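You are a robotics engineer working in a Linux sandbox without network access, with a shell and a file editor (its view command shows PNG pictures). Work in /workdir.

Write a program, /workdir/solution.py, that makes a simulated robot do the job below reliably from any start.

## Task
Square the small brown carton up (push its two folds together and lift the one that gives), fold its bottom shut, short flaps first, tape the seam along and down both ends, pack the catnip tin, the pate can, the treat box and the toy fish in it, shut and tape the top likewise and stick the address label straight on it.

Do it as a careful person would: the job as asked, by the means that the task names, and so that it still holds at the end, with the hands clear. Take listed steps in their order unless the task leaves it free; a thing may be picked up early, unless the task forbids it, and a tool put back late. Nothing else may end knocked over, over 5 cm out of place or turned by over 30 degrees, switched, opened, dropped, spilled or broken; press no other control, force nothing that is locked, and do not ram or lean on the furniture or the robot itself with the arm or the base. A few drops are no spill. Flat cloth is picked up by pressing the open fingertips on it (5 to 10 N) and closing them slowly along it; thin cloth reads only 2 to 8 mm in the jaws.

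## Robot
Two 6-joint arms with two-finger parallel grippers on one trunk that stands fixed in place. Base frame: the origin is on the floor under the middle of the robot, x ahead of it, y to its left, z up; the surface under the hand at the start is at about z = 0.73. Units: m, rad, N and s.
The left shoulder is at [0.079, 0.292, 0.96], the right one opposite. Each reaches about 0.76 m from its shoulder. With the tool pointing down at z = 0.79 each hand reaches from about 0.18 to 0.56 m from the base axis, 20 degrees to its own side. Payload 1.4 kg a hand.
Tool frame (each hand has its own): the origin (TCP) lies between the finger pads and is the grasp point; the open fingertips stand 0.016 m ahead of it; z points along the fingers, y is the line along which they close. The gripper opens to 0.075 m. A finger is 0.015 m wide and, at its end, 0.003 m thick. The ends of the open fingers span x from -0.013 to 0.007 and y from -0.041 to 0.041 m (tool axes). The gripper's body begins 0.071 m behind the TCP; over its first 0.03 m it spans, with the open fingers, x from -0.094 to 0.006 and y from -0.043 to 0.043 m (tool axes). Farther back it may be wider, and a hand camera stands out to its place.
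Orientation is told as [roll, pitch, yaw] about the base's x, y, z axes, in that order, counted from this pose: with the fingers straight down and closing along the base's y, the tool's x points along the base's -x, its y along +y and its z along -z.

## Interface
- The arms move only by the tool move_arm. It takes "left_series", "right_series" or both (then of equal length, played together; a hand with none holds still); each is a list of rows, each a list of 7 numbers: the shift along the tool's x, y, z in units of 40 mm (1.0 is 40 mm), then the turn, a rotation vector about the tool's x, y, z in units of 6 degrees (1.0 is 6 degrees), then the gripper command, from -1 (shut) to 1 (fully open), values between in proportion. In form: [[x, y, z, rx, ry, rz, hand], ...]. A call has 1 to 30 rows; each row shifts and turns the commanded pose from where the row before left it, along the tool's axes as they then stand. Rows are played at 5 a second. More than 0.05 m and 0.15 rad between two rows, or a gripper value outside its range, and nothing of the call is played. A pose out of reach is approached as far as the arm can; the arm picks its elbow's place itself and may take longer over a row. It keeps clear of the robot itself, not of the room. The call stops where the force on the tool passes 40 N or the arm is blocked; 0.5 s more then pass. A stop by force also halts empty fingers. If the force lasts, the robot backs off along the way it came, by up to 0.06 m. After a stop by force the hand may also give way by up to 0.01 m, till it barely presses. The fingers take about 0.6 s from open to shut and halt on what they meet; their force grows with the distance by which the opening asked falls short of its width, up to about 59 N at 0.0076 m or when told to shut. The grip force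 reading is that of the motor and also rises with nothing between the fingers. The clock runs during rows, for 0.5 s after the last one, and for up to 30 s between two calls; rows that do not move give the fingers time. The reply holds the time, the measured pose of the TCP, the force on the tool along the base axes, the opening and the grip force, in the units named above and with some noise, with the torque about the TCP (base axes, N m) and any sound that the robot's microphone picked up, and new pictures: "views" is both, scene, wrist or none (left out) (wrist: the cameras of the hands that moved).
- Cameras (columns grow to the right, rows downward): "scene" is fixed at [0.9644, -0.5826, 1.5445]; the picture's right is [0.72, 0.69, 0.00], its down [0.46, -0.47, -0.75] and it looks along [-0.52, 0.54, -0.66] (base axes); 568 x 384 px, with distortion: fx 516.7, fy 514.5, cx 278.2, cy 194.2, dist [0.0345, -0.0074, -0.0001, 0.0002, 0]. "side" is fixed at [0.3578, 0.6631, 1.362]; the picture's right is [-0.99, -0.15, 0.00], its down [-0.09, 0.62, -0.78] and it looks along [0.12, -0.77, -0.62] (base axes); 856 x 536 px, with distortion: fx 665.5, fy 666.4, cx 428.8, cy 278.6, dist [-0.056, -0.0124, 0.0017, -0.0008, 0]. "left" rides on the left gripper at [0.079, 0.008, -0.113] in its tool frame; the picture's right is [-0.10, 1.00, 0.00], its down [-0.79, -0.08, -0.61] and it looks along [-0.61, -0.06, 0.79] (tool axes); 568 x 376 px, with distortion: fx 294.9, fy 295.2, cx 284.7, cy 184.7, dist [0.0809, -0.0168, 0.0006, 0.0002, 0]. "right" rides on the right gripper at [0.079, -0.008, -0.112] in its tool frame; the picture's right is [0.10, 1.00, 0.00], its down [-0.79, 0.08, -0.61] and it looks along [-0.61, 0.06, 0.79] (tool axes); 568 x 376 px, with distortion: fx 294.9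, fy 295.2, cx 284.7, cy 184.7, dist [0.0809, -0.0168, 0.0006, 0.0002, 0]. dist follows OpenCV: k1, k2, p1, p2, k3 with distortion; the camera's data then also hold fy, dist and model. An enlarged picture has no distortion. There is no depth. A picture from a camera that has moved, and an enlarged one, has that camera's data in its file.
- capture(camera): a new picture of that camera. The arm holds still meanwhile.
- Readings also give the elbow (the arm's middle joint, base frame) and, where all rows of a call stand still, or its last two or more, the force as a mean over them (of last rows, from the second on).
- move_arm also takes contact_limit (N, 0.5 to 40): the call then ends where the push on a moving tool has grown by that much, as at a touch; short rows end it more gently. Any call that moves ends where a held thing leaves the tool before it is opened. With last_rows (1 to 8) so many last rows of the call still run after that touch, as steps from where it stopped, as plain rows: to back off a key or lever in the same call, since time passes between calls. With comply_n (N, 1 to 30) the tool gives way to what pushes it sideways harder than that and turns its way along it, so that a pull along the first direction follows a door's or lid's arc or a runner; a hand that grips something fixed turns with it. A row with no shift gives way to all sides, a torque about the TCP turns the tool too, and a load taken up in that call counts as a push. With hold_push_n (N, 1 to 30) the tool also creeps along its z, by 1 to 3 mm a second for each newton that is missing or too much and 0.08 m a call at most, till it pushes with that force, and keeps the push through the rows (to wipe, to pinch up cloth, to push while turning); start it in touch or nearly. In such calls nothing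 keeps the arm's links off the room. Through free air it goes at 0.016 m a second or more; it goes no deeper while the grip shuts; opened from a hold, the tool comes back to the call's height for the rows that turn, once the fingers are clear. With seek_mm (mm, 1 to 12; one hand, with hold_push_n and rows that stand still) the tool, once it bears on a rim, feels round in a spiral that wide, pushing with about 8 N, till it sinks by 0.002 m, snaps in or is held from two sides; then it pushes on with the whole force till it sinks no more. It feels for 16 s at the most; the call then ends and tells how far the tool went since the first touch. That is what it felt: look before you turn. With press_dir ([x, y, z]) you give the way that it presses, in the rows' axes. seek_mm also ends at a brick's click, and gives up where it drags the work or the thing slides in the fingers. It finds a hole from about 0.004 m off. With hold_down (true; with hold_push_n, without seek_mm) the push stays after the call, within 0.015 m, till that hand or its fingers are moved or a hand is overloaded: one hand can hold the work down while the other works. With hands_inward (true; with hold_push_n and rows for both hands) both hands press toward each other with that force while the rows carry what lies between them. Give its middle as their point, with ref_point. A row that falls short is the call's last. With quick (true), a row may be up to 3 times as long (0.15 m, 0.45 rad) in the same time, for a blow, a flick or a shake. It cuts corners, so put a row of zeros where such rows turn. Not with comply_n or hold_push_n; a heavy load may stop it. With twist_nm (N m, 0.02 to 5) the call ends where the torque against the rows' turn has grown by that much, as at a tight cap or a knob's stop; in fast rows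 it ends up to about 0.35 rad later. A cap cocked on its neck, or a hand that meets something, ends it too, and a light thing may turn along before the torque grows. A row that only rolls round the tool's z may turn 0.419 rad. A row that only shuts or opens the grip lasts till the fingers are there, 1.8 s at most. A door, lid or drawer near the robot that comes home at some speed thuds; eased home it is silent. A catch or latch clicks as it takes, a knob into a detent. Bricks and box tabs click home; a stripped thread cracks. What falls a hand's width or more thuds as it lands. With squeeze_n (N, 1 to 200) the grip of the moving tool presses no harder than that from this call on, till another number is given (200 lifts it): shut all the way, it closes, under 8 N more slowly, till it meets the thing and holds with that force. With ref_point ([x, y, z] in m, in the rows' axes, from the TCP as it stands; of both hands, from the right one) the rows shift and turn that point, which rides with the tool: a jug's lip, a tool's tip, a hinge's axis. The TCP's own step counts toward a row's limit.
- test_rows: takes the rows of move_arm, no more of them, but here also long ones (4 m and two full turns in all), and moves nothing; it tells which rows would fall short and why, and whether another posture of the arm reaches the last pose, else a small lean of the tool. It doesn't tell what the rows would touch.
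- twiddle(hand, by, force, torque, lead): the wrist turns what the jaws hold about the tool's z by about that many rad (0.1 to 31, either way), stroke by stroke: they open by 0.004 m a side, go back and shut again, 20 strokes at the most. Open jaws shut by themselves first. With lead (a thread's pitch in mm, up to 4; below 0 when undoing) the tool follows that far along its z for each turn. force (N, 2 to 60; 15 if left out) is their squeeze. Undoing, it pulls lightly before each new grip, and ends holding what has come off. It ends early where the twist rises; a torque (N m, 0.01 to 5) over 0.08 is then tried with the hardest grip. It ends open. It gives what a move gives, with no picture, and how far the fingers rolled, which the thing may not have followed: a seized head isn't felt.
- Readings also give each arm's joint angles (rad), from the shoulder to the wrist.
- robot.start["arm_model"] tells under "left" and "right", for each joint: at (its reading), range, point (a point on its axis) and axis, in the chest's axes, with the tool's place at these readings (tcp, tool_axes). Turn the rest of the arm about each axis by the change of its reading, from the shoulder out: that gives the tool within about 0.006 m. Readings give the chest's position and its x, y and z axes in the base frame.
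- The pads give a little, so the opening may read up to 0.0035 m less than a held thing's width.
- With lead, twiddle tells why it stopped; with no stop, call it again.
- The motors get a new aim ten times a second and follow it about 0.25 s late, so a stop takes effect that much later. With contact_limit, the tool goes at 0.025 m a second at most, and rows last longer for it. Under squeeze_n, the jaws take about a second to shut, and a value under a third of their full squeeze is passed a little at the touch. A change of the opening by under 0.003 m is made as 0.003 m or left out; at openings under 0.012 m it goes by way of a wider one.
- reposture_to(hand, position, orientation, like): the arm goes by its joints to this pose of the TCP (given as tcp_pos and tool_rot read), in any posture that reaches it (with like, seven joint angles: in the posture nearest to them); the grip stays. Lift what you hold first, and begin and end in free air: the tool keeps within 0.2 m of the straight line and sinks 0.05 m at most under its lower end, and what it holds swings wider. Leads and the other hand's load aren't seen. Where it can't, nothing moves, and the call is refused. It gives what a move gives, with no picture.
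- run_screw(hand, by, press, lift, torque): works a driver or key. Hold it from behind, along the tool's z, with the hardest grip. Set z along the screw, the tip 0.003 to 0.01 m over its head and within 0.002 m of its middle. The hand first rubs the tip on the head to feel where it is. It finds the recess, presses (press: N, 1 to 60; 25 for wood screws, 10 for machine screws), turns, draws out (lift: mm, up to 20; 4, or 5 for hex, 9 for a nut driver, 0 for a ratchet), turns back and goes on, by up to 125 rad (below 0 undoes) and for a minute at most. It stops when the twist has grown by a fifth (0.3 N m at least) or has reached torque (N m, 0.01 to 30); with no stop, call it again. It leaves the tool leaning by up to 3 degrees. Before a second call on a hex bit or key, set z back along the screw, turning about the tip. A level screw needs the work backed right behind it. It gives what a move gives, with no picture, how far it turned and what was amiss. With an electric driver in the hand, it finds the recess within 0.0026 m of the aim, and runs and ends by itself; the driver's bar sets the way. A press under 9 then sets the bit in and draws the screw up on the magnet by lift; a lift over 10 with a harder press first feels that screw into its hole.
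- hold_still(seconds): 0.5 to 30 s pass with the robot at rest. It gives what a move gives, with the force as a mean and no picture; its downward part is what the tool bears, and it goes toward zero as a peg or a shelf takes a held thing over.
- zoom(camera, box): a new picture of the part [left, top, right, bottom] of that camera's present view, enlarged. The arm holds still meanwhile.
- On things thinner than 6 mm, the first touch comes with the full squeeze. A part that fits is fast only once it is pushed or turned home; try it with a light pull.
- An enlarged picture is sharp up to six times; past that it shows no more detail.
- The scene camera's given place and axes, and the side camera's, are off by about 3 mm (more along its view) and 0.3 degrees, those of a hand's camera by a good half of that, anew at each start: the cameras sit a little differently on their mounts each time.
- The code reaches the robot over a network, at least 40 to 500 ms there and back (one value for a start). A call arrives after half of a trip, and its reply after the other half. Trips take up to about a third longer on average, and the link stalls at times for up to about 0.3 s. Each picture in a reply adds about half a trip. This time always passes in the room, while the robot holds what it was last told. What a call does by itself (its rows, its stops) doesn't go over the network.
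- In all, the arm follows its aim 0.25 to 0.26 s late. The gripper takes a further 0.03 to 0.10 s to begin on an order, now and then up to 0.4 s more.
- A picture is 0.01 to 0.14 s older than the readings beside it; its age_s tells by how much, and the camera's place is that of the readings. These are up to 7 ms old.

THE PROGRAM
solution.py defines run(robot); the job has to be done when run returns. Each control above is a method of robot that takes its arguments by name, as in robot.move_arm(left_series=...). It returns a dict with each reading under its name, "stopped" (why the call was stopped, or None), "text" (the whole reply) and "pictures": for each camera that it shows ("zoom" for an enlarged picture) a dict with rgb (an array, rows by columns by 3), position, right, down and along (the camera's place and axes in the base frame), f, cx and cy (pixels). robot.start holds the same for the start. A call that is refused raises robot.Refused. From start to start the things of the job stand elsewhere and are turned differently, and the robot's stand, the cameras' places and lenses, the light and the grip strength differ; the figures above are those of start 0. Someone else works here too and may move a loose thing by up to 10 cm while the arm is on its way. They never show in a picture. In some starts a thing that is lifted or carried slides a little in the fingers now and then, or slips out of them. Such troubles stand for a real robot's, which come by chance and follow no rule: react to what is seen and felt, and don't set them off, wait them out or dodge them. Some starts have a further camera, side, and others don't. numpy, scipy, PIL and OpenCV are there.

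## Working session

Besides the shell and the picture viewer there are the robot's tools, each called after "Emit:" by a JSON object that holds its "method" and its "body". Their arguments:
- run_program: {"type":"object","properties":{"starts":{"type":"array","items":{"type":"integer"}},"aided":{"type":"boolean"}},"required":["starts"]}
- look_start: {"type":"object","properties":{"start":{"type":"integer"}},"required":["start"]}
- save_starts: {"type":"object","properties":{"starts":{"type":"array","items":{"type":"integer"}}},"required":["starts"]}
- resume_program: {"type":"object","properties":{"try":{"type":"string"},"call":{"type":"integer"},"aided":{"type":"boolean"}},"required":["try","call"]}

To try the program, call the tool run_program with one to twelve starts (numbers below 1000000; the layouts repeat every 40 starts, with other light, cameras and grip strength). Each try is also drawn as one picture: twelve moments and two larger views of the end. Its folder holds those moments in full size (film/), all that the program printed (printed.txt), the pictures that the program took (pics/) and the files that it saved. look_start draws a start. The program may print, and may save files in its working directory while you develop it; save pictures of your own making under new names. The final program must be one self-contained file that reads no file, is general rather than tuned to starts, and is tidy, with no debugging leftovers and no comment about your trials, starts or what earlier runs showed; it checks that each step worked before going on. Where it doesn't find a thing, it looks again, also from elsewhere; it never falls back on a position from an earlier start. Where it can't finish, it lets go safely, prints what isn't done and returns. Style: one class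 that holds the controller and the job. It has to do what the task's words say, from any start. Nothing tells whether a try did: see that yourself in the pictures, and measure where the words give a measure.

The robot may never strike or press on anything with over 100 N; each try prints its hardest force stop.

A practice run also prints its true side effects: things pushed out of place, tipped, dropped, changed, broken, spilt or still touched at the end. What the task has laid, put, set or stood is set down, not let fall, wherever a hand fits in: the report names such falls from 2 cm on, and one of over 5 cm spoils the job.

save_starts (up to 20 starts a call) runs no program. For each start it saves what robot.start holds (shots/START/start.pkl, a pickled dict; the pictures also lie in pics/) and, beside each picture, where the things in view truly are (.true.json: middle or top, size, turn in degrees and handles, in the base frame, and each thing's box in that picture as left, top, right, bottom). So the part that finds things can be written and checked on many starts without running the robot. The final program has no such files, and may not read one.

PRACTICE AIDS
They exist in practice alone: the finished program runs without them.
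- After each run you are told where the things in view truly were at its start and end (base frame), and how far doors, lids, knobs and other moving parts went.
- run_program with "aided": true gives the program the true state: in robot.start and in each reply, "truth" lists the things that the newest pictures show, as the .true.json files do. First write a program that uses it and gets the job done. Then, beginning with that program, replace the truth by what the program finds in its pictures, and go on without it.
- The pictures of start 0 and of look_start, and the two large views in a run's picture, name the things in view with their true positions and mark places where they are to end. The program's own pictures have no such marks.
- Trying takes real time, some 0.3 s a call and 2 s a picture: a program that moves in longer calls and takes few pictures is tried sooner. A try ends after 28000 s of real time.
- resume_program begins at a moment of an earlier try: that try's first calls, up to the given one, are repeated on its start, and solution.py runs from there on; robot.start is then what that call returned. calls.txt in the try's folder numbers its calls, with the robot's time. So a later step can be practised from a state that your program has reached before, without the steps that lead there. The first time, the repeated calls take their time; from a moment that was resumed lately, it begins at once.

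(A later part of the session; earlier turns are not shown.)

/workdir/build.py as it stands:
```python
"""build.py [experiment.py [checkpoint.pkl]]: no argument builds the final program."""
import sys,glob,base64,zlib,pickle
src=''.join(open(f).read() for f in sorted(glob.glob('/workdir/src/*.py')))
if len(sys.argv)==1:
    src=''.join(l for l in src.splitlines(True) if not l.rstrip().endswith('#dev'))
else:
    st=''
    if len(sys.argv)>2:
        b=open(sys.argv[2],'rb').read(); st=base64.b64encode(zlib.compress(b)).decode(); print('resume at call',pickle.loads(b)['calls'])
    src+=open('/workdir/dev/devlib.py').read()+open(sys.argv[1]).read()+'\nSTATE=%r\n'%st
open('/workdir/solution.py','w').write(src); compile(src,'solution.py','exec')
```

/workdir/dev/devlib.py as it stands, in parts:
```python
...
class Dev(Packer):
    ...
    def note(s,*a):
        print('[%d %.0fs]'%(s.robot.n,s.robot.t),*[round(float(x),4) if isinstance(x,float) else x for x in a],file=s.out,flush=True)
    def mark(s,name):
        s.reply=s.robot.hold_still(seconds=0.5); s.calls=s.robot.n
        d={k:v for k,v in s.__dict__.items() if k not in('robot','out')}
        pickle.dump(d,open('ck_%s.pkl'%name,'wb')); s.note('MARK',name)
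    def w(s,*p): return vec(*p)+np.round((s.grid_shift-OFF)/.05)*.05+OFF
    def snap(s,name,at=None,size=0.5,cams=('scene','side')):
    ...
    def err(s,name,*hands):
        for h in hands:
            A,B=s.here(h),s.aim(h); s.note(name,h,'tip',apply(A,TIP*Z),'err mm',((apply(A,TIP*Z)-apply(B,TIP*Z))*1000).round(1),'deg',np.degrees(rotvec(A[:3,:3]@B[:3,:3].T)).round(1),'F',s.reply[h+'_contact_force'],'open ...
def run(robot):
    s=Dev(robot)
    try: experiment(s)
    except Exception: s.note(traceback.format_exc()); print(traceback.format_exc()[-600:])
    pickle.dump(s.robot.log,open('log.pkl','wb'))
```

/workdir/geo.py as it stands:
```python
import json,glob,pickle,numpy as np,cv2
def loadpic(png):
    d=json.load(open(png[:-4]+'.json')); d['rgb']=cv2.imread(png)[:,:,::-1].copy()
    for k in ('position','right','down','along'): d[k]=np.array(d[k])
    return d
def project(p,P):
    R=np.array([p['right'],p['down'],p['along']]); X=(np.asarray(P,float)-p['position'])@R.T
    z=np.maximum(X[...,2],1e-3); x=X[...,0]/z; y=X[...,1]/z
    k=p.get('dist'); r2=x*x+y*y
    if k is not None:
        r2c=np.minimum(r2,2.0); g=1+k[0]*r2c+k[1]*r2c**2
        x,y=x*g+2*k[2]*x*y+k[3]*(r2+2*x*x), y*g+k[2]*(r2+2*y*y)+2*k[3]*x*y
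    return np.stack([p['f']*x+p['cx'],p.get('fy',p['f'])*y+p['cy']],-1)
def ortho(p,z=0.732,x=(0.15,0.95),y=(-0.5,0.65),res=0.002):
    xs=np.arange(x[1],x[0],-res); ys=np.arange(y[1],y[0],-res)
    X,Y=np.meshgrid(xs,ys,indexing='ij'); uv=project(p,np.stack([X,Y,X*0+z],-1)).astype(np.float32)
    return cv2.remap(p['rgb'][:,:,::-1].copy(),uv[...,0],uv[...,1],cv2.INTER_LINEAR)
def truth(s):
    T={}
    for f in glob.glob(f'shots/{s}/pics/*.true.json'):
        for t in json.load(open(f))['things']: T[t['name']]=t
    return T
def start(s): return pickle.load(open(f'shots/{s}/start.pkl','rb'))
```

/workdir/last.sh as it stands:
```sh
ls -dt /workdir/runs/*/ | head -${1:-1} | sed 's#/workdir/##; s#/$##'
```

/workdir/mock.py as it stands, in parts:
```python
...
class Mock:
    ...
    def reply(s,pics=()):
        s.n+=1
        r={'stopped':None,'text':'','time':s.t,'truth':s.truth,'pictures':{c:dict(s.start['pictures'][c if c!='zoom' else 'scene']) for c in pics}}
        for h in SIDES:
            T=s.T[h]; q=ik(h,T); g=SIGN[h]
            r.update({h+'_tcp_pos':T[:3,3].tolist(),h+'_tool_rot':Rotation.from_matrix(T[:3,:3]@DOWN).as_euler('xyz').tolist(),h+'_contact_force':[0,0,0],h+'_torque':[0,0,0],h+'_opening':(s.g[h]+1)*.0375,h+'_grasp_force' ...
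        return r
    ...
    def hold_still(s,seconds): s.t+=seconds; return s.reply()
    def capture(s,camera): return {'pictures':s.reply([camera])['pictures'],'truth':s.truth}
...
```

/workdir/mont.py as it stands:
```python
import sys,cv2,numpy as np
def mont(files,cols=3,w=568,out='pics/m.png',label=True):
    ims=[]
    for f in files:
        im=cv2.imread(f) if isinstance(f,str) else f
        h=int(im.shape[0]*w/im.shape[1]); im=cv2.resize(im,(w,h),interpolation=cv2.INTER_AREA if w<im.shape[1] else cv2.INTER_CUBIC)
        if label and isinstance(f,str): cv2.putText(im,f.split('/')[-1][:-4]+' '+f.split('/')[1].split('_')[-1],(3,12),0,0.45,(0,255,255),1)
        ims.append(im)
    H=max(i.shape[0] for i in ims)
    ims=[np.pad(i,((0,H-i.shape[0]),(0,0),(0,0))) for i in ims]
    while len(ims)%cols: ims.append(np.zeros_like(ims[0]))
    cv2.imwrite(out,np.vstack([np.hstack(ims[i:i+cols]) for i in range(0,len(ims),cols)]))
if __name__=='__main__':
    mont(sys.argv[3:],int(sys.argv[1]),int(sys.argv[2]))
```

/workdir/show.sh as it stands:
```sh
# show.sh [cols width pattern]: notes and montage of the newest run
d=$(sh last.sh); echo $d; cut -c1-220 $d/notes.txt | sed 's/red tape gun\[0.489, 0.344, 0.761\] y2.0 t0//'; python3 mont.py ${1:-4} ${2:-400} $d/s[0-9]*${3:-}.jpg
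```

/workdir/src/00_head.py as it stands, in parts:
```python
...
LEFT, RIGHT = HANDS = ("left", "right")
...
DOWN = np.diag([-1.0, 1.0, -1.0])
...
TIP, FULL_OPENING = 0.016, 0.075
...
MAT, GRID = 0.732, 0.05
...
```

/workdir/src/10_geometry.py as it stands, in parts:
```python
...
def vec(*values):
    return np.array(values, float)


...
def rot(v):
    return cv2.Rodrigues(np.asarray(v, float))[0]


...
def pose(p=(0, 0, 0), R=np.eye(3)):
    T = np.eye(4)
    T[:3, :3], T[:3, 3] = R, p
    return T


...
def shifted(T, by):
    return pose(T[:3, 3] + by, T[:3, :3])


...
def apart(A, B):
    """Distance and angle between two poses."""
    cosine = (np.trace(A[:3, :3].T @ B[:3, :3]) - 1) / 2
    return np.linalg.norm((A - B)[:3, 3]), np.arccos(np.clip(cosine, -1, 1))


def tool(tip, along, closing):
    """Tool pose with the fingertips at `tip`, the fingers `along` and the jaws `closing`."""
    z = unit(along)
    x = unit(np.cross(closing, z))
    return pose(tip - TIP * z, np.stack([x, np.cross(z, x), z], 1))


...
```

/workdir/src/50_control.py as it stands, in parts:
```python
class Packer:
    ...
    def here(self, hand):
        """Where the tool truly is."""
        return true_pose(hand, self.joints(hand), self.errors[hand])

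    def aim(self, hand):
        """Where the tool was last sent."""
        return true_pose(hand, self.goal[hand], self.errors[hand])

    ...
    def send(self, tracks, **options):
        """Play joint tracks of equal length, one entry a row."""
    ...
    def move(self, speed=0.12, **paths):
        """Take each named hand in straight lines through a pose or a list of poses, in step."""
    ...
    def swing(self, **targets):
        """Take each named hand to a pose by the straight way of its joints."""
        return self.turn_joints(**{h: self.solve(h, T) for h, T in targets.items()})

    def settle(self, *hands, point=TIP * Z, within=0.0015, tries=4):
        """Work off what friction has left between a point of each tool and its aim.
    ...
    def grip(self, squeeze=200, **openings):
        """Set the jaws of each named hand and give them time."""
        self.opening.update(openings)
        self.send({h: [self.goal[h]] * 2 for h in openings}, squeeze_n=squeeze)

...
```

```bash
cd /workdir && sh show.sh
```

```text
runs/011_start0
[47 84s] touch left tip [0.454 0.249 0.733] err mm [-0.4 -1.   1.1] deg [-0.3 -0.   0.1] F [0.3, 1.1, 0.7] open 0.0602
[47 84s] touch right tip [ 0.451 -0.079  0.744] err mm [0.  1.  0.7] deg [ 0.4 -0.1  0. ] F [-3.9, -2.3, 1.2] open 0.0749
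[48 85s] f4 left tip [0.453 0.247 0.732] err mm [-0.8 -3.1  0.4] deg [-0.5 -0.   0.1] F [-1.9, 3.7, 3.7] open 0.0602
[48 85s] f4 right tip [ 0.449 -0.076  0.744] err mm [-1.6  3.2  1.1] deg [0.5 0.1 0.2] F [-2.8, -5.9, -0.3] open 0.0749
[50 85s] SNAP f4  [0.457, 0.144, 0.735] y-90.0 t0 bb=0 bt=0 bw=178 lb=0 lt=0 lw=2 rb=-0 rt=-0
[52 87s] f7 left tip [0.453 0.246 0.733] err mm [-0.6 -4.7  0.6] deg [-0.6 -0.1 -0. ] F [-0.7, 7.7, 3.6] open 0.0602
[52 87s] f7 right tip [ 0.449 -0.075  0.758] err mm [-2.4  4.6 -2.5] deg [0.6 0.2 0.2] F [0.6, -7.6, -1.9] open 0.0749
[53 87s] SNAP f7  [0.457, 0.144, 0.739] y-90.0 t2 bb=0 bt=0 bw=178 lb=0 lt=0 lw=2 rb=-0 rt=-0
[54 89s] f10 left tip [0.454 0.244 0.733] err mm [-0.3 -6.3  1.1] deg [-0.8 -0.1 -0.1] F [-0.5, 11.3, 3.5] open 0.0602
[54 89s] f10 right tip [ 0.448 -0.074  0.759] err mm [-2.7  5.6 -1.3] deg [0.7 0.3 0.2] F [-0.5, -10.2, -1.6] open 0.0749
[55 89s] SNAP f10  [0.457, 0.144, 0.739] y-90.0 t2 bb=0 bt=0 bw=178 lb=0 lt=0 lw=2 rb=-0 rt=-0
[56 90s] f13 left tip [0.454 0.243 0.733] err mm [-0.1 -7.6  1.1] deg [-1.  -0.2 -0.1] F [-0.7, 12.9, 4.0] open 0.0602
[56 90s] f13 right tip [ 0.448 -0.073  0.759] err mm [-3.   6.5 -0.6] deg [1.  0.3 0.2] F [-0.1, -13.8, -0.9] open 0.0749
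[57 90s] SNAP f13  [0.457, 0.144, 0.739] y-90.0 t2 bb=0 bt=0 bw=178 lb=0 lt=0 lw=2 rb=-0 rt=-0
[58 91s] f16 left tip [0.454 0.241 0.733] err mm [ 0.1 -9.1  1. ] deg [-1.1 -0.3 -0.3] F [-1.4, 17.3, 4.2] open 0.0602
[58 91s] f16 right tip [ 0.447 -0.072  0.76 ] err mm [-3.8  7.8 -0.3] deg [1.1 0.5 0.3] F [0.4, -16.1, -1.6] open 0.0751
[59 91s] SNAP f16  [0.457, 0.144, 0.739] y-90.0 t2 bb=0 bt=0 bw=178 lb=0 lt=0 lw=2 rb=-0 rt=-0
[60 92s] f20 left tip [0.455 0.24  0.733] err mm [  0.8 -10.8   1.2] deg [-1.3 -0.5 -0.4] F [-0.3, 21.4, 2.8] open 0.0602
[60 92s] f20 right tip [ 0.446 -0.071  0.76 ] err mm [-5.2  9.1 -0.1] deg [1.2 0.7 0.4] F [-0.9, -20.8, -0.5] open 0.0751
[61 92s] SNAP f20  [0.457, 0.144, 0.739] y-90.0 t2 bb=0 bt=0 bw=178 lb=0 lt=0 lw=2 rb=-0 rt=-0
[62 94s] f24 left tip [0.455 0.238 0.733] err mm [  0.9 -12.6   1.4] deg [-1.5 -0.7 -0.7] F [-2.6, 24.0, 2.5] open 0.0602
[62 94s] f24 right tip [ 0.444 -0.069  0.761] err mm [-7.4 10.6  0.7] deg [1.4 1.1 0.4] F [1.6, -24.4, -1.5] open 0.0751
[63 94s] SNAP f24  [0.456, 0.144, 0.739] y-90.0 t2 bb=0 bt=0 bw=178 lb=0 lt=0 lw=2 rb=-0 rt=-0
```

View /workdir/pics/m.png

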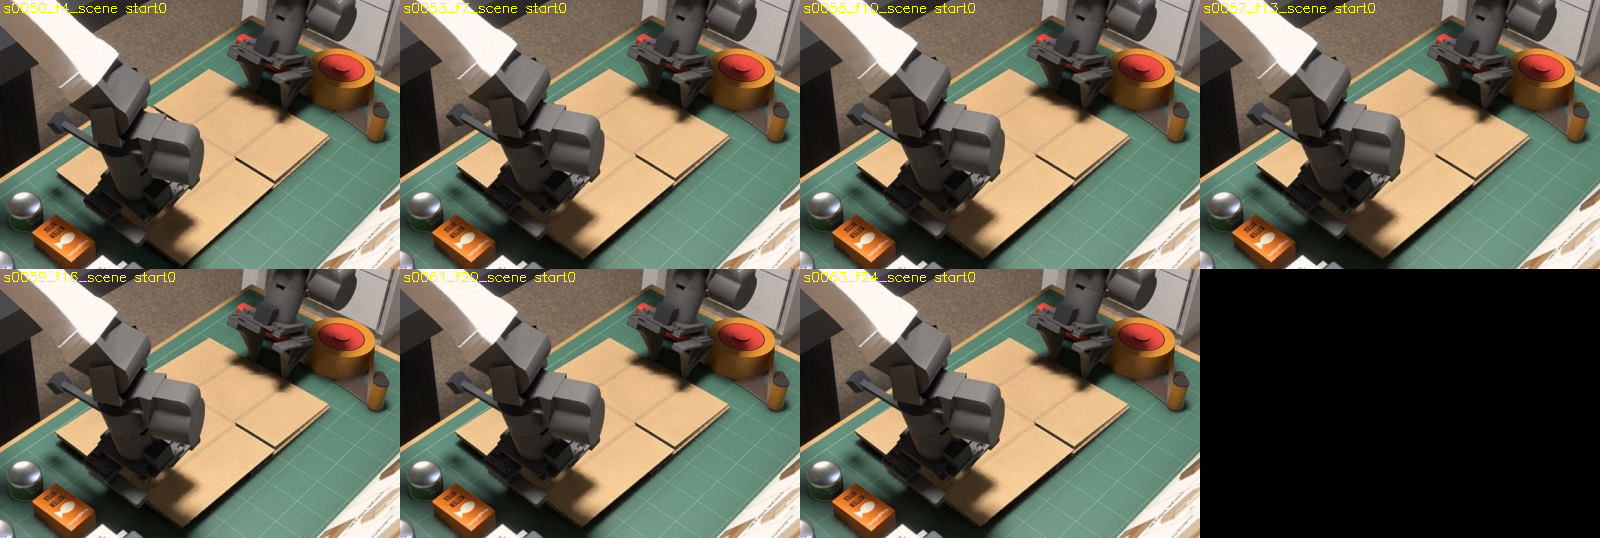

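```bash
cd /workdir && python3 - <<'EOF'
import geo
print([ [t['now'] for k,t in geo.truth(i).items() if 'left wall' in k] for i in range(40)])
EOF
cat > dev/e4.py <<'EOF'
def experiment(s):
    A=s.w(.44,.245,MAT); B=s.w(.44,-.115,MAT)
    tl=lambda p,t: tool(p,(0,-np.sin(t),-np.cos(t)),Y)@pose((0.003,-.0375,0))
    tr=lambda p,t: tool(p,(0,np.sin(t),-np.cos(t)),Y)@pose((0.003,.0375,0))
    ti=lambda p,t: tool(p,(0,np.sin(t),-np.cos(t)),Y)@pose((0.003,-.003,0))
    s.opening={LEFT:.075,RIGHT:.075}
    s.swing(left=tl(A+vec(0,.02,.1),.6),right=tr(B+vec(0,-.04,.1),.3))
    s.move(left=tl(A+vec(0,.012,.02),.6)); s.settle(LEFT)
    s.move(.04,left=[tl(A+vec(0,.008,-.001),.6),tl(A+vec(0,-.03,-.001),.9)]); A=A-.03*Y; B=B-.03*Y
    s.snap('moved',A,.15,('scene',))
    for name,g,T,up in (('ramp',.075,tr(B+vec(0,.003,0),.3),.008),('vert',0,ti(B,.05),.004),('over',0,ti(B-.003*Y,-.15),.004),('edge',.075,tr(B+.0095*Z,.9),.003)):
        s.opening[RIGHT]=g
        s.move(right=[shifted(T,vec(0,-.01,.05)),shifted(T,vec(0,-.008,.004 if name!='edge' else 0))]); s.settle(RIGHT); s.move(.03,right=T)
        for f in (4,8,14,20,26,32):
            s.push={LEFT:(-f*Y-2*Z,vec(0,.0375,TIP)),RIGHT:(f*Y,vec(0,-g/2,TIP))}; s.send({h:[s.goal[h]]*3 for h in HANDS})
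            if f==8: s.move(.03,right=shifted(T,up*Z))
            if f==20: s.move(.03,right=shifted(T,3*up*Z))
            if f>8:
                s.snap(name+'%d'%f,(.46,.08,.78),.6,('scene',))
                if s.robot.truth['small brown carton left wall']['now']>4: s.err('f%d'%f,*HANDS); return
        s.err('f%d'%f,*HANDS)
        for f in (20,10,0):
            s.push={LEFT:(-f*Y-2*Z,vec(0,.0375,TIP)),RIGHT:(f*Y,vec(0,-g/2,TIP))}; s.send({h:[s.goal[h]]*2 for h in HANDS})
        s.move(right=[shifted(T,vec(0,-.01,0.005)),shifted(T,vec(0,-.01,.05))])
EOF
python3 build.py dev/e4.py runs/009_start0/ck_cal.pkl && python3 mock.py | tail -3 && tail -1 /tmp/mock/notes.txt
```

```text
[[2.0], [2.0], [2.0], [2.0], [2.0], [2.0], [2.0], [2.0], [2.0], [2.0], [2.0], [2.0], [2.0], [2.0], [2.0], [2.0], [2.0], [2.0], [], [2.0], [2.0], [2.0], [2.0], [2.0], [2.0], [2.0], [2.0], [2.0], [2.0], [2.0], [2.0], [2.0], [2.0], [2.0], [2.0], [2.0], [2.0], [2.0], [2.0], [2.0]]
resume at call 39
mock ok 97 calls 103 s
[132 98s] f32 right tip [ 0.386 -0.029  0.861] err mm [-44.9  96.8  81.1] deg [22.9  5.1 10.5] F [0, 0, 0] open 0.075
```

Emit:
{"method": "resume_program", "body": {"try": "009_start0", "call": 39, "aided": true}}

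```text
start 0: the program ran to its end; ended at 168 s after 97 calls; force stops 0; side effects: kitten carton left is still touched; picture: runs/012_start0/film.png
truly, at the start (base frame, m): small brown carton middle [0.46, 0.14, 0.734], turned -90.0 degrees; catnip tin middle [0.368, -0.196, 0.75], turned 91.0 degrees; small brown carton inside top [0.415, 0.14, 0.81], turned -90.0 degrees; pate can middle [0.418, -0.288, 0.747], turned -147.0 degrees; treat box middle [0.448, -0.195, 0.748], turned -87.0 degrees; toy fish middle [0.657, -0.101, 0.743], turned -46.0 degrees; address label middle [0.59, -0.24, 0.807], turned -90.0 degrees; small brown carton left bottom flap middle [0.375, 0.17, 0.74], turned to 0.0 degrees (shut 90.0, open 0.0); small brown carton front bottom flap middle [0.371, 0.14, 0.734], turned to 0.0 degrees (shut 90.0, open 0.0); small brown carton left wall middle [0.46, 0.17, 0.74], turned to 2.0 degrees (shut 90.0, open 0.0); small brown carton back bottom flap middle [0.371, -0.01, 0.743], turned to 0.0 degrees (shut 90.0, open 0.0); small brown carton left top flap middle [0.545, 0.17, 0.74], turned to 0.0 degrees (shut 90.0, open 0.0); small brown carton front top flap middle [0.549, 0.14, 0.734], turned to 0.0 degrees (shut 90.0, open 0.0); small brown carton back wall middle [0.46, -0.01, 0.743], turned to 178.0 degrees (shut 90.0, open 0.0); small brown carton right bottom flap middle [0.375, -0.04, 0.736], turned to -0.0 degrees (shut 90.0, open 0.0); red tape gun middle [0.489, 0.344, 0.761], turned 2.0 degrees
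truly, at the end (base frame, m): small brown carton middle [0.464, 0.199, 0.734], turned -93.0 degrees; catnip tin middle [0.368, -0.196, 0.75], turned 91.0 degrees; small brown carton inside top [0.42, 0.201, 0.81], turned -93.0 degrees; pate can middle [0.418, -0.288, 0.747], turned -147.0 degrees; treat box middle [0.46, -0.209, 0.748], turned -89.0 degrees; toy fish middle [0.657, -0.101, 0.743], turned -46.0 degrees; address label middle [0.59, -0.24, 0.807], turned -90.0 degrees; small brown carton left wall middle [0.466, 0.229, 0.74], turned to 2.0 degrees (shut 90.0, open 0.0); small brown carton front bottom flap middle [0.375, 0.203, 0.734], turned to 0.0 degrees (shut 90.0, open 0.0); small brown carton left bottom flap middle [0.381, 0.233, 0.74], turned to 0.0 degrees (shut 90.0, open 0.0); small brown carton front top flap middle [0.553, 0.194, 0.734], turned to 0.0 degrees (shut 90.0, open 0.0); small brown carton left top flap middle [0.55, 0.224, 0.74], turned to 0.0 degrees (shut 90.0, open 0.0); small brown carton back wall middle [0.456, 0.049, 0.743], turned to 178.0 degrees (shut 90.0, open 0.0); small brown carton back bottom flap middle [0.368, 0.054, 0.743], turned to 0.0 degrees (shut 90.0, open 0.0); small brown carton right wall middle [0.455, 0.019, 0.736], turned to 2.0 degrees (shut 90.0, open 0.0); small brown carton right bottom flap middle [0.37, 0.023, 0.736], turned to -0.0 degrees (shut 90.0, open 0.0)
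truly, parts that move: small brown carton left bottom flap turns from 90 (shut) to 0 (open) degrees: 0 at the start, 0 to 0 on the way, 0 at the end; small brown carton front bottom flap turns from 90 (shut) to 0 (open) degrees: 0 at the start, 0 to 0 on the way, 0 at the end; small brown carton left wall turns from 90 (shut) to 0 (open) degrees: 2 at the start, 2 to 2 on the way, 2 at the end; small brown carton back bottom flap turns from 90 (shut) to 0 (open) degrees: 0 at the start, 0 to 0 on the way, 0 at the end; small brown carton left top flap turns from 90 (shut) to 0 (open) degrees: 0 at the start, 0 to 0 on the way, 0 at the end; small brown carton front top flap turns from 90 (shut) to 0 (open) degrees: 0 at the start, 0 to 0 on the way, 0 at the end; small brown carton back wall turns from 90 (shut) to 0 (open) degrees: 178 at the start, 178 to 178 on the way, 178 at the end; small brown carton right bottom flap turns from 90 (shut) to 0 (open) degrees: -0 at the start, -0 to -0 on the way, -0 at the end
```

```bash
cd /workdir && sh show.sh
```

```text
runs/012_start0
[48 88s] SNAP moved red tape gun[0.496, 0.334, 0.761] y3.0 t0 [0.46, 0.14, 0.734] y-90.0 t0 bw=178 fb=0 ft=0 lb=0 lt=0 lw=2 rb=-0 rw=2
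[59 98s] SNAP ramp14 [0.46, 0.162, 0.734] y-91.0 t0 bb=0 bw=178 fb=0 lb=0 lt=0 lw=2 rb=-0 rt=-0 rw=2
[62 101s] SNAP ramp20 [0.46, 0.162, 0.734] y-91.0 t0 bb=0 bw=178 fb=0 ft=0 lb=0 lt=0 lw=2 rb=-0 rw=2
[64 102s] SNAP ramp26 [0.46, 0.162, 0.734] y-91.0 t0 bb=0 bw=178 fb=0 ft=0 lb=0 lt=0 lw=2 rb=-0 rw=2
[66 103s] SNAP ramp32 [0.46, 0.162, 0.734] y-91.0 t0 bb=0 bw=178 fb=0 ft=0 lb=0 lt=0 lw=2 rb=-0 rw=2
[66 103s] f32 left tip [0.412 0.108 0.833] err mm [-19.3 -78.9  72.9] deg [-26.2   6.1  -1.8] F [-1.7, -1.3, 1.9] open 0.0749
[66 103s] f32 right tip [0.393 0.052 0.847] err mm [-38.2 162.5  79.9] deg [33.5  2.9 10. ] F [1.1, 0.4, -1.4] open 0.0749
[81 118s] SNAP vert14 [0.462, 0.17, 0.734] y-91.0 t0 bb=0 bw=178 fb=0 ft=0 lb=0 lt=0 lw=2 rb=-0 rw=2
[84 121s] SNAP vert20 [0.462, 0.17, 0.734] y-91.0 t0 bb=0 bt=0 bw=178 fb=0 lb=0 lw=2 rb=-0 rt=-0 rw=2
[86 122s] SNAP vert26 [0.462, 0.17, 0.734] y-91.0 t0 bb=0 bt=0 bw=178 fb=0 lb=0 lw=2 rb=-0 rt=-0 rw=2
[88 123s] SNAP vert32 [0.462, 0.17, 0.734] y-91.0 t0 bb=0 bt=0 bw=178 fb=0 lb=0 lw=2 rb=-0 rt=-0 rw=2
[88 123s] f32 left tip [0.41  0.106 0.831] err mm [-20.6 -81.1  71. ] deg [-26.2   6.7  -1.7] F [-2.1, -1.9, 1.5] open 0.0749
[88 123s] f32 right tip [0.411 0.024 0.794] err mm [-19.8 176.5  50. ] deg [31.8  0.5  6.2] F [-0.8, 0.5, -2.2] open 0.0
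[103 138s] SNAP over14 [0.462, 0.185, 0.734] y-91.0 t0 bb=0 bw=178 fb=0 ft=0 lb=0 lw=2 rb=-0 rt=-0 rw=2
[106 140s] SNAP over20 [0.464, 0.197, 0.734] y-93.0 t0 bb=0 bt=0 bw=178 fb=0 lb=0 lw=2 rb=-0 rt=-0 rw=2
[108 141s] SNAP over26 [0.464, 0.197, 0.734] y-93.0 t0 bb=0 bt=0 bw=178 fb=0 lb=0 lw=2 rb=-0 rt=-0 rw=2
[110 142s] SNAP over32 [0.464, 0.197, 0.734] y-93.0 t0 bb=0 bt=0 bw=178 fb=0 lb=0 lw=2 rb=-0 rt=-0 rw=2
[110 142s] f32 left tip [0.414 0.105 0.832] err mm [-17.3 -81.9  71.7] deg [-26.4   5.4  -2. ] F [-0.1, -0.3, 0.2] open 0.0749
[110 142s] f32 right tip [0.426 0.034 0.784] err mm [ -5.2 189.8  39.3] deg [34.6 -3.   5. ] F [3.4, 2.4, -1.2] open 0.0
[125 159s] SNAP edge14 [0.464, 0.198, 0.734] y-93.0 t0 bb=0 bw=178 fb=0 ft=0 lb=0 lt=0 lw=2 rb=-0 rw=2
[128 161s] SNAP edge20 [0.464, 0.198, 0.734] y-93.0 t0 bb=0 bw=178 fb=0 ft=0 lb=0 lt=0 lw=2 rb=-0 rw=2
[130 162s] SNAP edge26 [0.464, 0.198, 0.734] y-93.0 t0 bb=0 bw=178 fb=0 ft=0 lb=0 lt=0 lw=2 rb=-0 rw=2
[132 163s] SNAP edge32 [0.464, 0.198, 0.734] y-93.0 t0 bb=0 bt=0 bw=178 fb=0 ft=0 lb=0 lw=2 rb=-0 rw=2
[132 163s] f32 left tip [0.414 0.107 0.833] err mm [-17.5 -80.   72.1] deg [-26.1   5.5  -1.9] F [0.3, -1.0, 0.4] open 0.0749
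[132 163s] f32 right tip [ 0.383 -0.027  0.829] err mm [-48.   99.   48.9] deg [16.4  4.8 10.9] F [2.0, -0.5, -1.2] open 0.0744
```

View /workdir/pics/m.png

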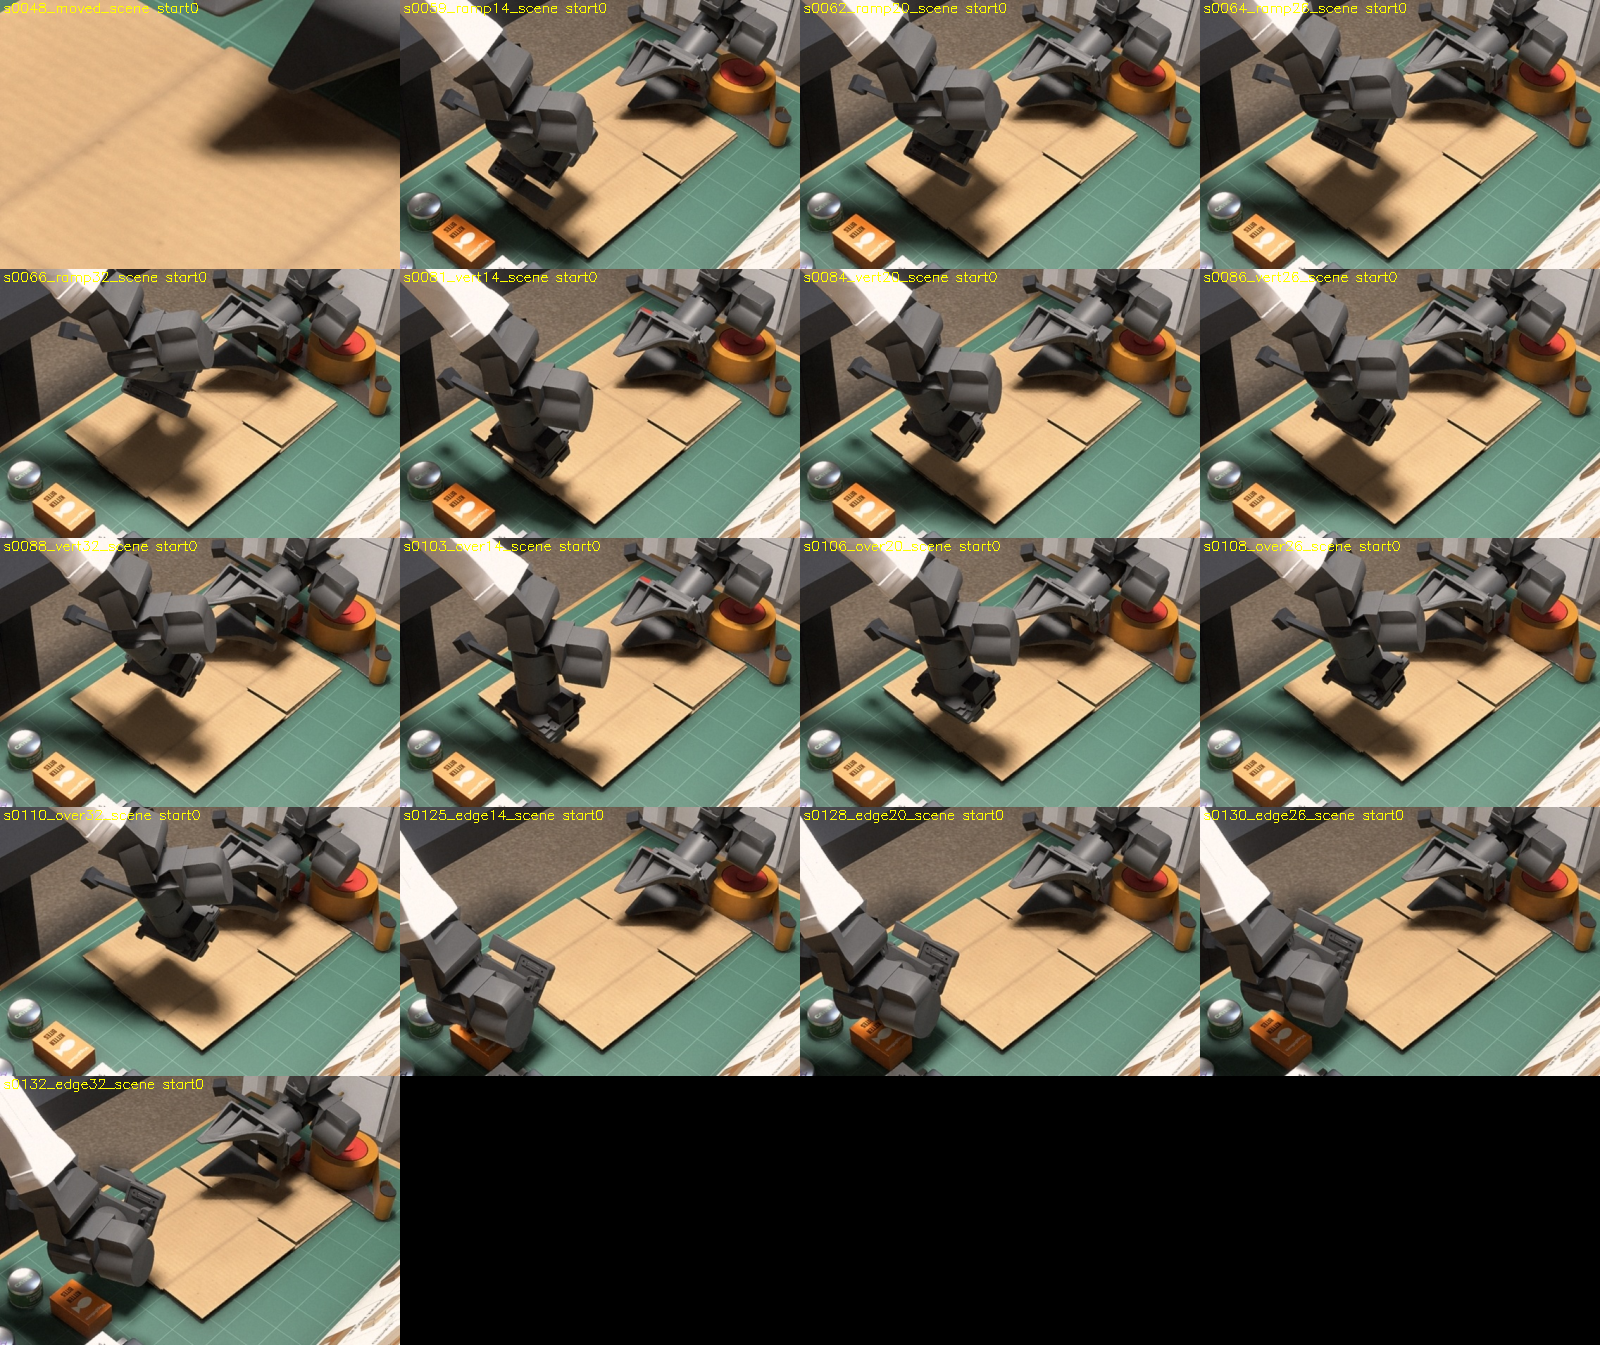

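```bash
cd /workdir
cat > dev/e5.py <<'EOF'
def experiment(s):
    s.watch=('red tape gun',)
    G=pose(s.w(.434,.324,.757),rot(.035*Z)@DOWN); s.opening={LEFT:.06,RIGHT:.075}
    s.swing(left=shifted(G,.12*Z),right=pose(s.w(.4,-.2,.9),DOWN))
    for p,yaw,to in (((.368,-.196,.753),0,(.3,-.4,.754)),((.448,-.195,.753),-1.52,(.4,-.42,.754))):
        T=pose(s.w(*p),rot(yaw*Z)@DOWN); U=pose(s.w(*to),T[:3,:3])
        s.move(right=shifted(T,.06*Z)); s.settle(RIGHT); s.move(.05,right=T); s.grip(10,right=0); s.move(right=[shifted(T,.06*Z),shifted(U,.06*Z),U]); s.grip(right=.075); s.move(right=shifted(U,.1*Z))
    s.move(left=shifted(G,.05*Z)); s.settle(LEFT); s.move(.05,left=G); s.settle(LEFT); s.grip(left=0); s.err('gripped',LEFT)
    s.move(.05,left=shifted(G,.08*Z)); s.reply=s.robot.hold_still(seconds=2); s.err('lifted',LEFT); s.note(s.reply['left_torque']); s.snap('lifted',(.48,.34,.84),.45,('scene',))
    s.move(.05,left=shifted(G,.05*Z)); s.reply=s.robot.hold_still(seconds=2); s.err('lowered',LEFT); s.note(s.reply['left_torque'])
    U=shifted(G,vec(-.03,.2,.004)); s.move(left=[shifted(U,.05*Z),U]); s.grip(left=.075); s.move(left=shifted(U,.15*Z)); s.snap('down',(.48,.44,.84),.65,('scene',))
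    s.swing(left=pose(s.w(.4,.3,.9),DOWN),right=pose(s.w(.4,-.2,.9),DOWN))
    s.mark('lab'); s.watch=('',)
    A=s.w(.46,.245,MAT); B=s.w(.46,-.115,MAT)
    tl=lambda p,t: tool(p,(0,-np.sin(t),-np.cos(t)),Y)@pose((0.003,-.0375,0))
    tr=lambda p,t: tool(p,(0,np.sin(t),-np.cos(t)),Y)@pose((0.003,.0375,0))
    ti=lambda p,t: tool(p,(0,np.sin(t),-np.cos(t)),Y)@pose((0.003,-.003,0))
    s.swing(left=tl(A+vec(0,.02,.1),.9))
    s.move(left=tl(A+vec(0,.012,.02),.9)); s.settle(LEFT)
    s.move(.04,left=[tl(A+vec(0,.008,-.002),.9),tl(A+vec(0,0,-.002),.9)]); s.err('at A',LEFT)
    for name,g,T,up in (('ramp',.075,tr(B+vec(0,.003,0),.3),.008),('vert',0,ti(B,.05),.004),('over',0,ti(B-.003*Y,-.15),.004),('edge',.075,tr(B+.0095*Z,.9),.003)):
        s.opening[RIGHT]=g
        s.move(right=[shifted(T,vec(0,-.01,.05)),shifted(T,vec(0,-.008,.004 if name!='edge' else 0))]); s.settle(RIGHT); s.move(.03,right=T)
        for f in (4,8,14,20,26,32):
            s.push={LEFT:(-f*Y-(2+f/8)*Z,vec(0,.0375,TIP)),RIGHT:(f*Y,vec(0,-g/2,TIP))}; s.send({h:[s.goal[h]]*3 for h in HANDS})
            if f==8: s.move(.03,right=shifted(T,up*Z))
            if f==20: s.move(.03,right=shifted(T,3*up*Z))
            lost=max(apart(s.here(h),s.aim(h))[0] for h in HANDS)>.03
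            if f==32 or lost:
                s.snap(name+'%d'%f,(.46,.08,.78),.6,('scene',)); s.err('f%d'%f,*HANDS)
                if s.robot.truth['small brown carton left wall']['now']>4: return
                break
        for f in (f*.6,f*.3,0):
            s.push={LEFT:(-f*Y-2*Z,vec(0,.0375,TIP)),RIGHT:(f*Y,vec(0,-g/2,TIP))}; s.send({h:[s.goal[h]]*2 for h in HANDS})
        s.move(right=[shifted(T,vec(0,-.01,0.005)),shifted(T,vec(0,-.01,.05))])
EOF
python3 build.py dev/e5.py runs/009_start0/ck_cal.pkl && python3 mock.py | tail -3 && tail -1 /tmp/mock/notes.txt; python3 -c "
import geo; print(geo.truth(0)['treat box'])"
```

```text
resume at call 39
mock ok 107 calls 137 s
[142 132s] f8 right tip [ 0.439 -0.066  0.799] err mm [-11.9  29.9  25.4] deg [5.5 0.5 2.8] F [0, 0, 0] open 0.075
{'name': 'treat box', 'centre': [0.448, -0.195, 0.748], 'size': [0.045, 0.075, 0.032], 'yaw': -87.0, 'tilt': 0, 'foot_top_z': [0.732, 0.764], 'box': [-14, 155, 13, 206]}
```

```bash
cd /workdir && sed -i 's/,-1.52,/,0.05,/' dev/e5.py && python3 build.py dev/e5.py runs/009_start0/ck_cal.pkl && python3 mock.py | tail -3
```

```text
resume at call 39
mock ok 107 calls 133 s
```

Emit:
{"method": "resume_program", "body": {"try": "009_start0", "call": 39, "aided": true}}

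```text
start 0: the program ran to its end; ended at 179 s after 79 calls; force stops 0; side effects: craft tape gun on the floor; kitten carton is still touched; kitten carton back is still touched; picture: runs/013_start0/film.png
truly, at the start (base frame, m): small brown carton middle [0.46, 0.14, 0.734], turned -90.0 degrees; catnip tin middle [0.368, -0.196, 0.75], turned 91.0 degrees; small brown carton inside top [0.415, 0.14, 0.81], turned -90.0 degrees; pate can middle [0.418, -0.288, 0.747], turned -147.0 degrees; treat box middle [0.448, -0.195, 0.748], turned -87.0 degrees; toy fish middle [0.657, -0.101, 0.743], turned -46.0 degrees; address label middle [0.59, -0.24, 0.807], turned -90.0 degrees; small brown carton left bottom flap middle [0.375, 0.17, 0.74], turned to 0.0 degrees (shut 90.0, open 0.0); small brown carton front bottom flap middle [0.371, 0.14, 0.734], turned to 0.0 degrees (shut 90.0, open 0.0); small brown carton left wall middle [0.46, 0.17, 0.74], turned to 2.0 degrees (shut 90.0, open 0.0); small brown carton back bottom flap middle [0.371, -0.01, 0.743], turned to 0.0 degrees (shut 90.0, open 0.0); small brown carton left top flap middle [0.545, 0.17, 0.74], turned to 0.0 degrees (shut 90.0, open 0.0); small brown carton front top flap middle [0.549, 0.14, 0.734], turned to 0.0 degrees (shut 90.0, open 0.0); small brown carton back wall middle [0.46, -0.01, 0.743], turned to 178.0 degrees (shut 90.0, open 0.0); small brown carton right bottom flap middle [0.375, -0.04, 0.736], turned to -0.0 degrees (shut 90.0, open 0.0); red tape gun middle [0.489, 0.344, 0.761], turned 2.0 degrees
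truly, at the end (base frame, m): small brown carton middle [0.455, 0.139, 0.734], turned -90.0 degrees; catnip tin middle [0.295, -0.402, 0.748], turned 91.0 degrees; small brown carton inside top [0.411, 0.139, 0.811], turned -90.0 degrees; pate can middle [0.418, -0.288, 0.747], turned -147.0 degrees; treat box middle [0.396, -0.419, 0.746], turned -87.0 degrees; toy fish middle [0.657, -0.101, 0.743], turned -46.0 degrees; address label middle [0.59, -0.24, 0.807], turned -90.0 degrees; small brown carton left wall middle [0.455, 0.171, 0.752], turned to 10.9 degrees (shut 90.0, open 0.0); small brown carton right wall middle [0.456, -0.04, 0.748], turned to 10.9 degrees (shut 90.0, open 0.0); small brown carton left bottom flap middle [0.37, 0.171, 0.752], turned to 0.0 degrees (shut 90.0, open 0.0); small brown carton back wall middle [0.456, -0.008, 0.766], turned to 169.1 degrees (shut 90.0, open 0.0); small brown carton left top flap middle [0.54, 0.171, 0.752], turned to 0.0 degrees (shut 90.0, open 0.0); small brown carton right bottom flap middle [0.371, -0.04, 0.748], turned to 0.0 degrees (shut 90.0, open 0.0); small brown carton right top flap middle [0.541, -0.039, 0.748], turned to 0.0 degrees (shut 90.0, open 0.0); small brown carton front bottom flap middle [0.367, 0.139, 0.734], turned to 0.2 degrees (shut 90.0, open 0.0); small brown carton front top flap middle [0.544, 0.14, 0.734], turned to 0.0 degrees (shut 90.0, open 0.0)
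truly, parts that move: small brown carton left bottom flap turns from 90 (shut) to 0 (open) degrees: 0 at the start, 0 to 0 on the way, 0 at the end; small brown carton front bottom flap turns from 90 (shut) to 0 (open) degrees: 0 at the start, 0 to 0.2 on the way, 0.2 at the end; small brown carton left wall turns from 90 (shut) to 0 (open) degrees: 2 at the start, 2 to 10.9 on the way, 10.9 at the end; small brown carton back bottom flap turns from 90 (shut) to 0 (open) degrees: 0 at the start, 0 to 0 on the way, 0 at the end; small brown carton left top flap turns from 90 (shut) to 0 (open) degrees: 0 at the start, 0 to 0 on the way, 0 at the end; small brown carton front top flap turns from 90 (shut) to 0 (open) degrees: 0 at the start, 0 to 0 on the way, 0 at the end; small brown carton back wall turns from 90 (shut) to 0 (open) degrees: 178 at the start, 169.1 to 178 on the way, 169.1 at the end; small brown carton right bottom flap turns from 90 (shut) to 0 (open) degrees: -0 at the start, -0 to -0 on the way, 0 at the end
```

```bash
cd /workdir && sh show.sh 3 400
```

```text
runs/013_start0
[65 117s] gripped left tip [0.43  0.32  0.741] err mm [1.5 0.3 0.1] deg [-0.2 -0.4  0.6] F [-2.5, -1.0, 1.9] open 0.0218
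[67 122s] lifted left tip [0.418 0.318 0.811] err mm [-10.5  -1.7 -10.1] deg [-0.7  2.9  0.6] F [0.0, 1.3, -6.5] open 0.0218
[67 122s] [-0.06, 0.25, -0.02]
[69 122s] SNAP lifted red tape gun[0.484, 0.342, 0.825] y2.0 t4 bb=0 bw=178 fb=0 ft=0 lb=0 lt=0 lw=2
[71 126s] lowered left tip [0.416 0.318 0.785] err mm [-12.3  -1.7  -6.1] deg [-0.7  2.4  0.6] F [-0.3, 0.2, -2.9] open 0.0218
[71 126s] [-0.05, 0.36, 0.01]
[73 130s] TEXT heard: thud
[75 132s] SNAP down bb=0 fb=0 lb=0 lt=0 lw=2 rb=-0 rt=-0 rw=2
[77 135s] MARK lab
[84 143s] at A left tip [0.447 0.223 0.763] err mm [-3.6  5.6  3.8] deg [-0.1  1.1  1.1] F [2.0, 3.0, 0.0] open 0.0746
[99 159s] SNAP ramp32 [0.456, 0.14, 0.741] y-91.0 t4 bb=0 bt=0 bw=178 lb=0 lt=0 lw=2 rb=-0 rt=-0 rw=2
[99 159s] f32 left tip [0.448 0.204 0.764] err mm [ -3.1 -13.    4.5] deg [-1.1  0.7 -0.1] F [2.6, 31.0, 3.5] open 0.0749
[99 159s] f32 right tip [ 0.44  -0.07   0.769] err mm [-11.3  10.6   1.9] deg [1.  1.4 0.3] F [2.2, -29.8, 0.3] open 0.0751
[118 178s] SNAP vert32 [0.455, 0.139, 0.734] y-90.0 t0 bw=169 fb=0 ft=0 lb=0 lt=0 lw=11 rb=0 rt=0 rw=11
[118 178s] f32 left tip [0.447 0.204 0.764] err mm [ -3.5 -13.4   4.4] deg [-1.1  0.7 -0.4] F [1.1, 30.2, 2.8] open 0.0749
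[118 178s] f32 right tip [ 0.447 -0.109  0.756] err mm [-3.9 13.6 11.7] deg [1.4 0.1 0.5] F [3.7, -30.0, 2.6] open 0.0
```

View /workdir/pics/m.png

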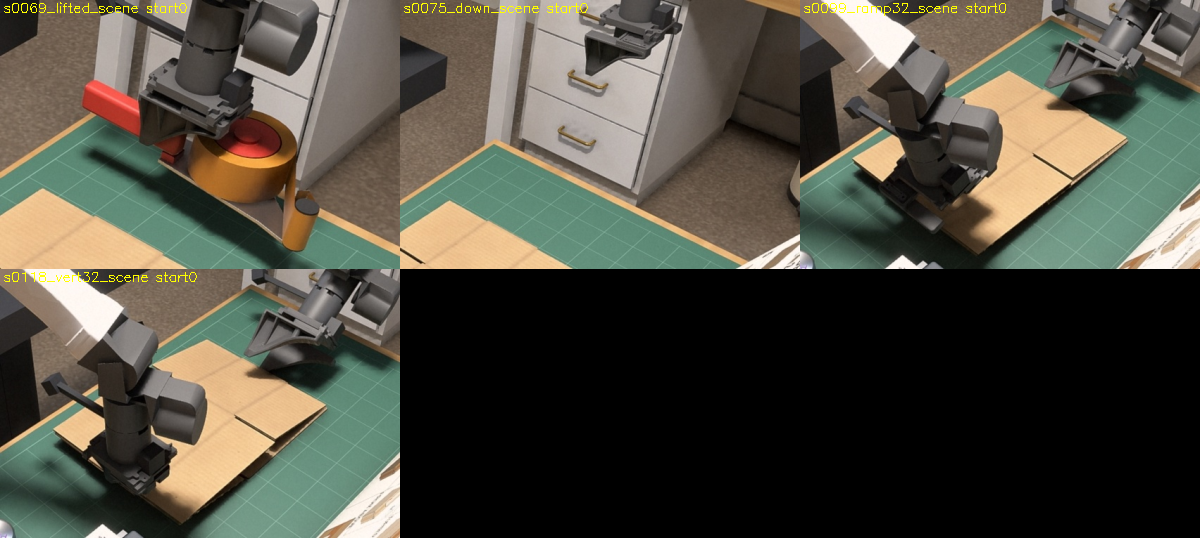

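```bash
cd /workdir
cat > dev/e6.py <<'EOF'
def experiment(s):
    A=s.w(.46,.245,MAT); B=s.w(.46,-.115,MAT)
    def angle():
        s.robot.capture(camera='scene'); return max(s.robot.truth.values(),key=lambda t:(t['name'].endswith(('left wall','right wall')),t['call']))['now']
    L1=(.075,tool(A-.002*Z,(0,-np.sin(.9),-np.cos(.9)),Y)@pose((0.003,-.0375,0)),vec(0,.0375,TIP))
    L2=lambda t:(0,tool(A+vec(0,.003,-.002),(0,-np.sin(t),-np.cos(t)),Y)@pose((.003,0,0)),TIP*Z)
    R1=lambda t:(0,tool(B,(0,np.sin(t),-np.cos(t)),Y)@pose((0.003,-.003,0)))
    R2=(.05,tool(B-.008*Y,(0,np.sin(.3),-np.cos(.3)),-X)); R4=(.05,tool(B-.006*Y,(0,0,-1),X))
    def force(f,pl): s.push={LEFT:(-f*Y-(2+f/8)*Z,pl),RIGHT:(f*Y,.008*Z)}
    for name,(gl,TL,pl),(g,T) in (('L1R1',L1,R1(.05)),('L2R2',L2(.5),R2),('L2R4',L2(.5),R4),('L2 .25 R1 -.05',L2(.25),R1(-.05)),('L2R1',L2(.5),R1(.05))):
        s.opening={LEFT:gl,RIGHT:g}; s.push={LEFT:None,RIGHT:None}
        s.swing(left=shifted(TL,vec(0,.015,.07)),right=shifted(T,vec(0,-.015,.07)))
        s.move(left=shifted(TL,vec(0,.012,.008)),right=shifted(T,vec(0,-.012,.005))); s.settle(*HANDS)
        s.move(.03,left=[shifted(TL,.01*Y),TL],right=[shifted(T,-.01*Y),T]); o=[]
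        for f in (4,8,11,14,17,20,24,28,32):
            force(f,pl); s.send({h:[s.goal[h]]*3 for h in HANDS})
            if f==8: s.move(.03,right=shifted(T,.015*Z))
            lost=max(apart(s.here(h),s.aim(h))[0] for h in HANDS)>.03
            if f>4: o.append((f,angle(),s.robot.truth['small brown carton']['tilt']))
            if lost or o and o[-1][1]>4: break
        s.note(name,'lost' if lost else '',o)
        if name=='L2R1' and o[-1][1]>4: break
        for f in (f*.6,f*.3,0): force(f,pl); s.send({h:[s.goal[h]]*2 for h in HANDS})
        s.push={LEFT:None,RIGHT:None}
        s.move(left=[shifted(TL,vec(0,.01,0.005)),shifted(TL,vec(0,.01,.05))],right=[shifted(T,vec(0,-.01,0.015)),shifted(T,vec(0,-.01,.06))]); a=angle()
        s.move(right=[shifted(T,vec(0,.05,z)) for z in (.06,.007,.06)]); s.note('released',a,'pressed',angle(),s.robot.truth['small brown carton']['centre'])
    else: return
    f0=f
    for a in (12,20,35,50,70,90):
        t=np.radians(a); force({12:f0*.7,20:8,35:4}.get(a,1),pl)
        s.move(.04,left=L2(max(.5,t-.8))[1],right=shifted(T,vec(0,.15*(1-np.cos(t)),.15*np.sin(t)-.006-a*.0001)))
        s.snap('a%d'%a,(.46,.08,.78),.6,('scene',))
    s.mark('square')
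    s.move(.06,right=shifted(s.aim(RIGHT),vec(0,-.12,.03)))
    s.snap('free',(.46,.08,.78),.6,('scene',))
    s.robot.hold_still(seconds=20); s.snap('later',(.46,.08,.78),.6,('scene',))
EOF
python3 build.py dev/e6.py runs/013_start0/ck_lab.pkl && python3 mock.py | tail -3 && tail -1 /tmp/mock/notes.txt
```

```text
resume at call 77
mock ok 91 calls 108 s
[168 108s] released 2.0 pressed 2.0 [0.46, 0.14, 0.734]
```

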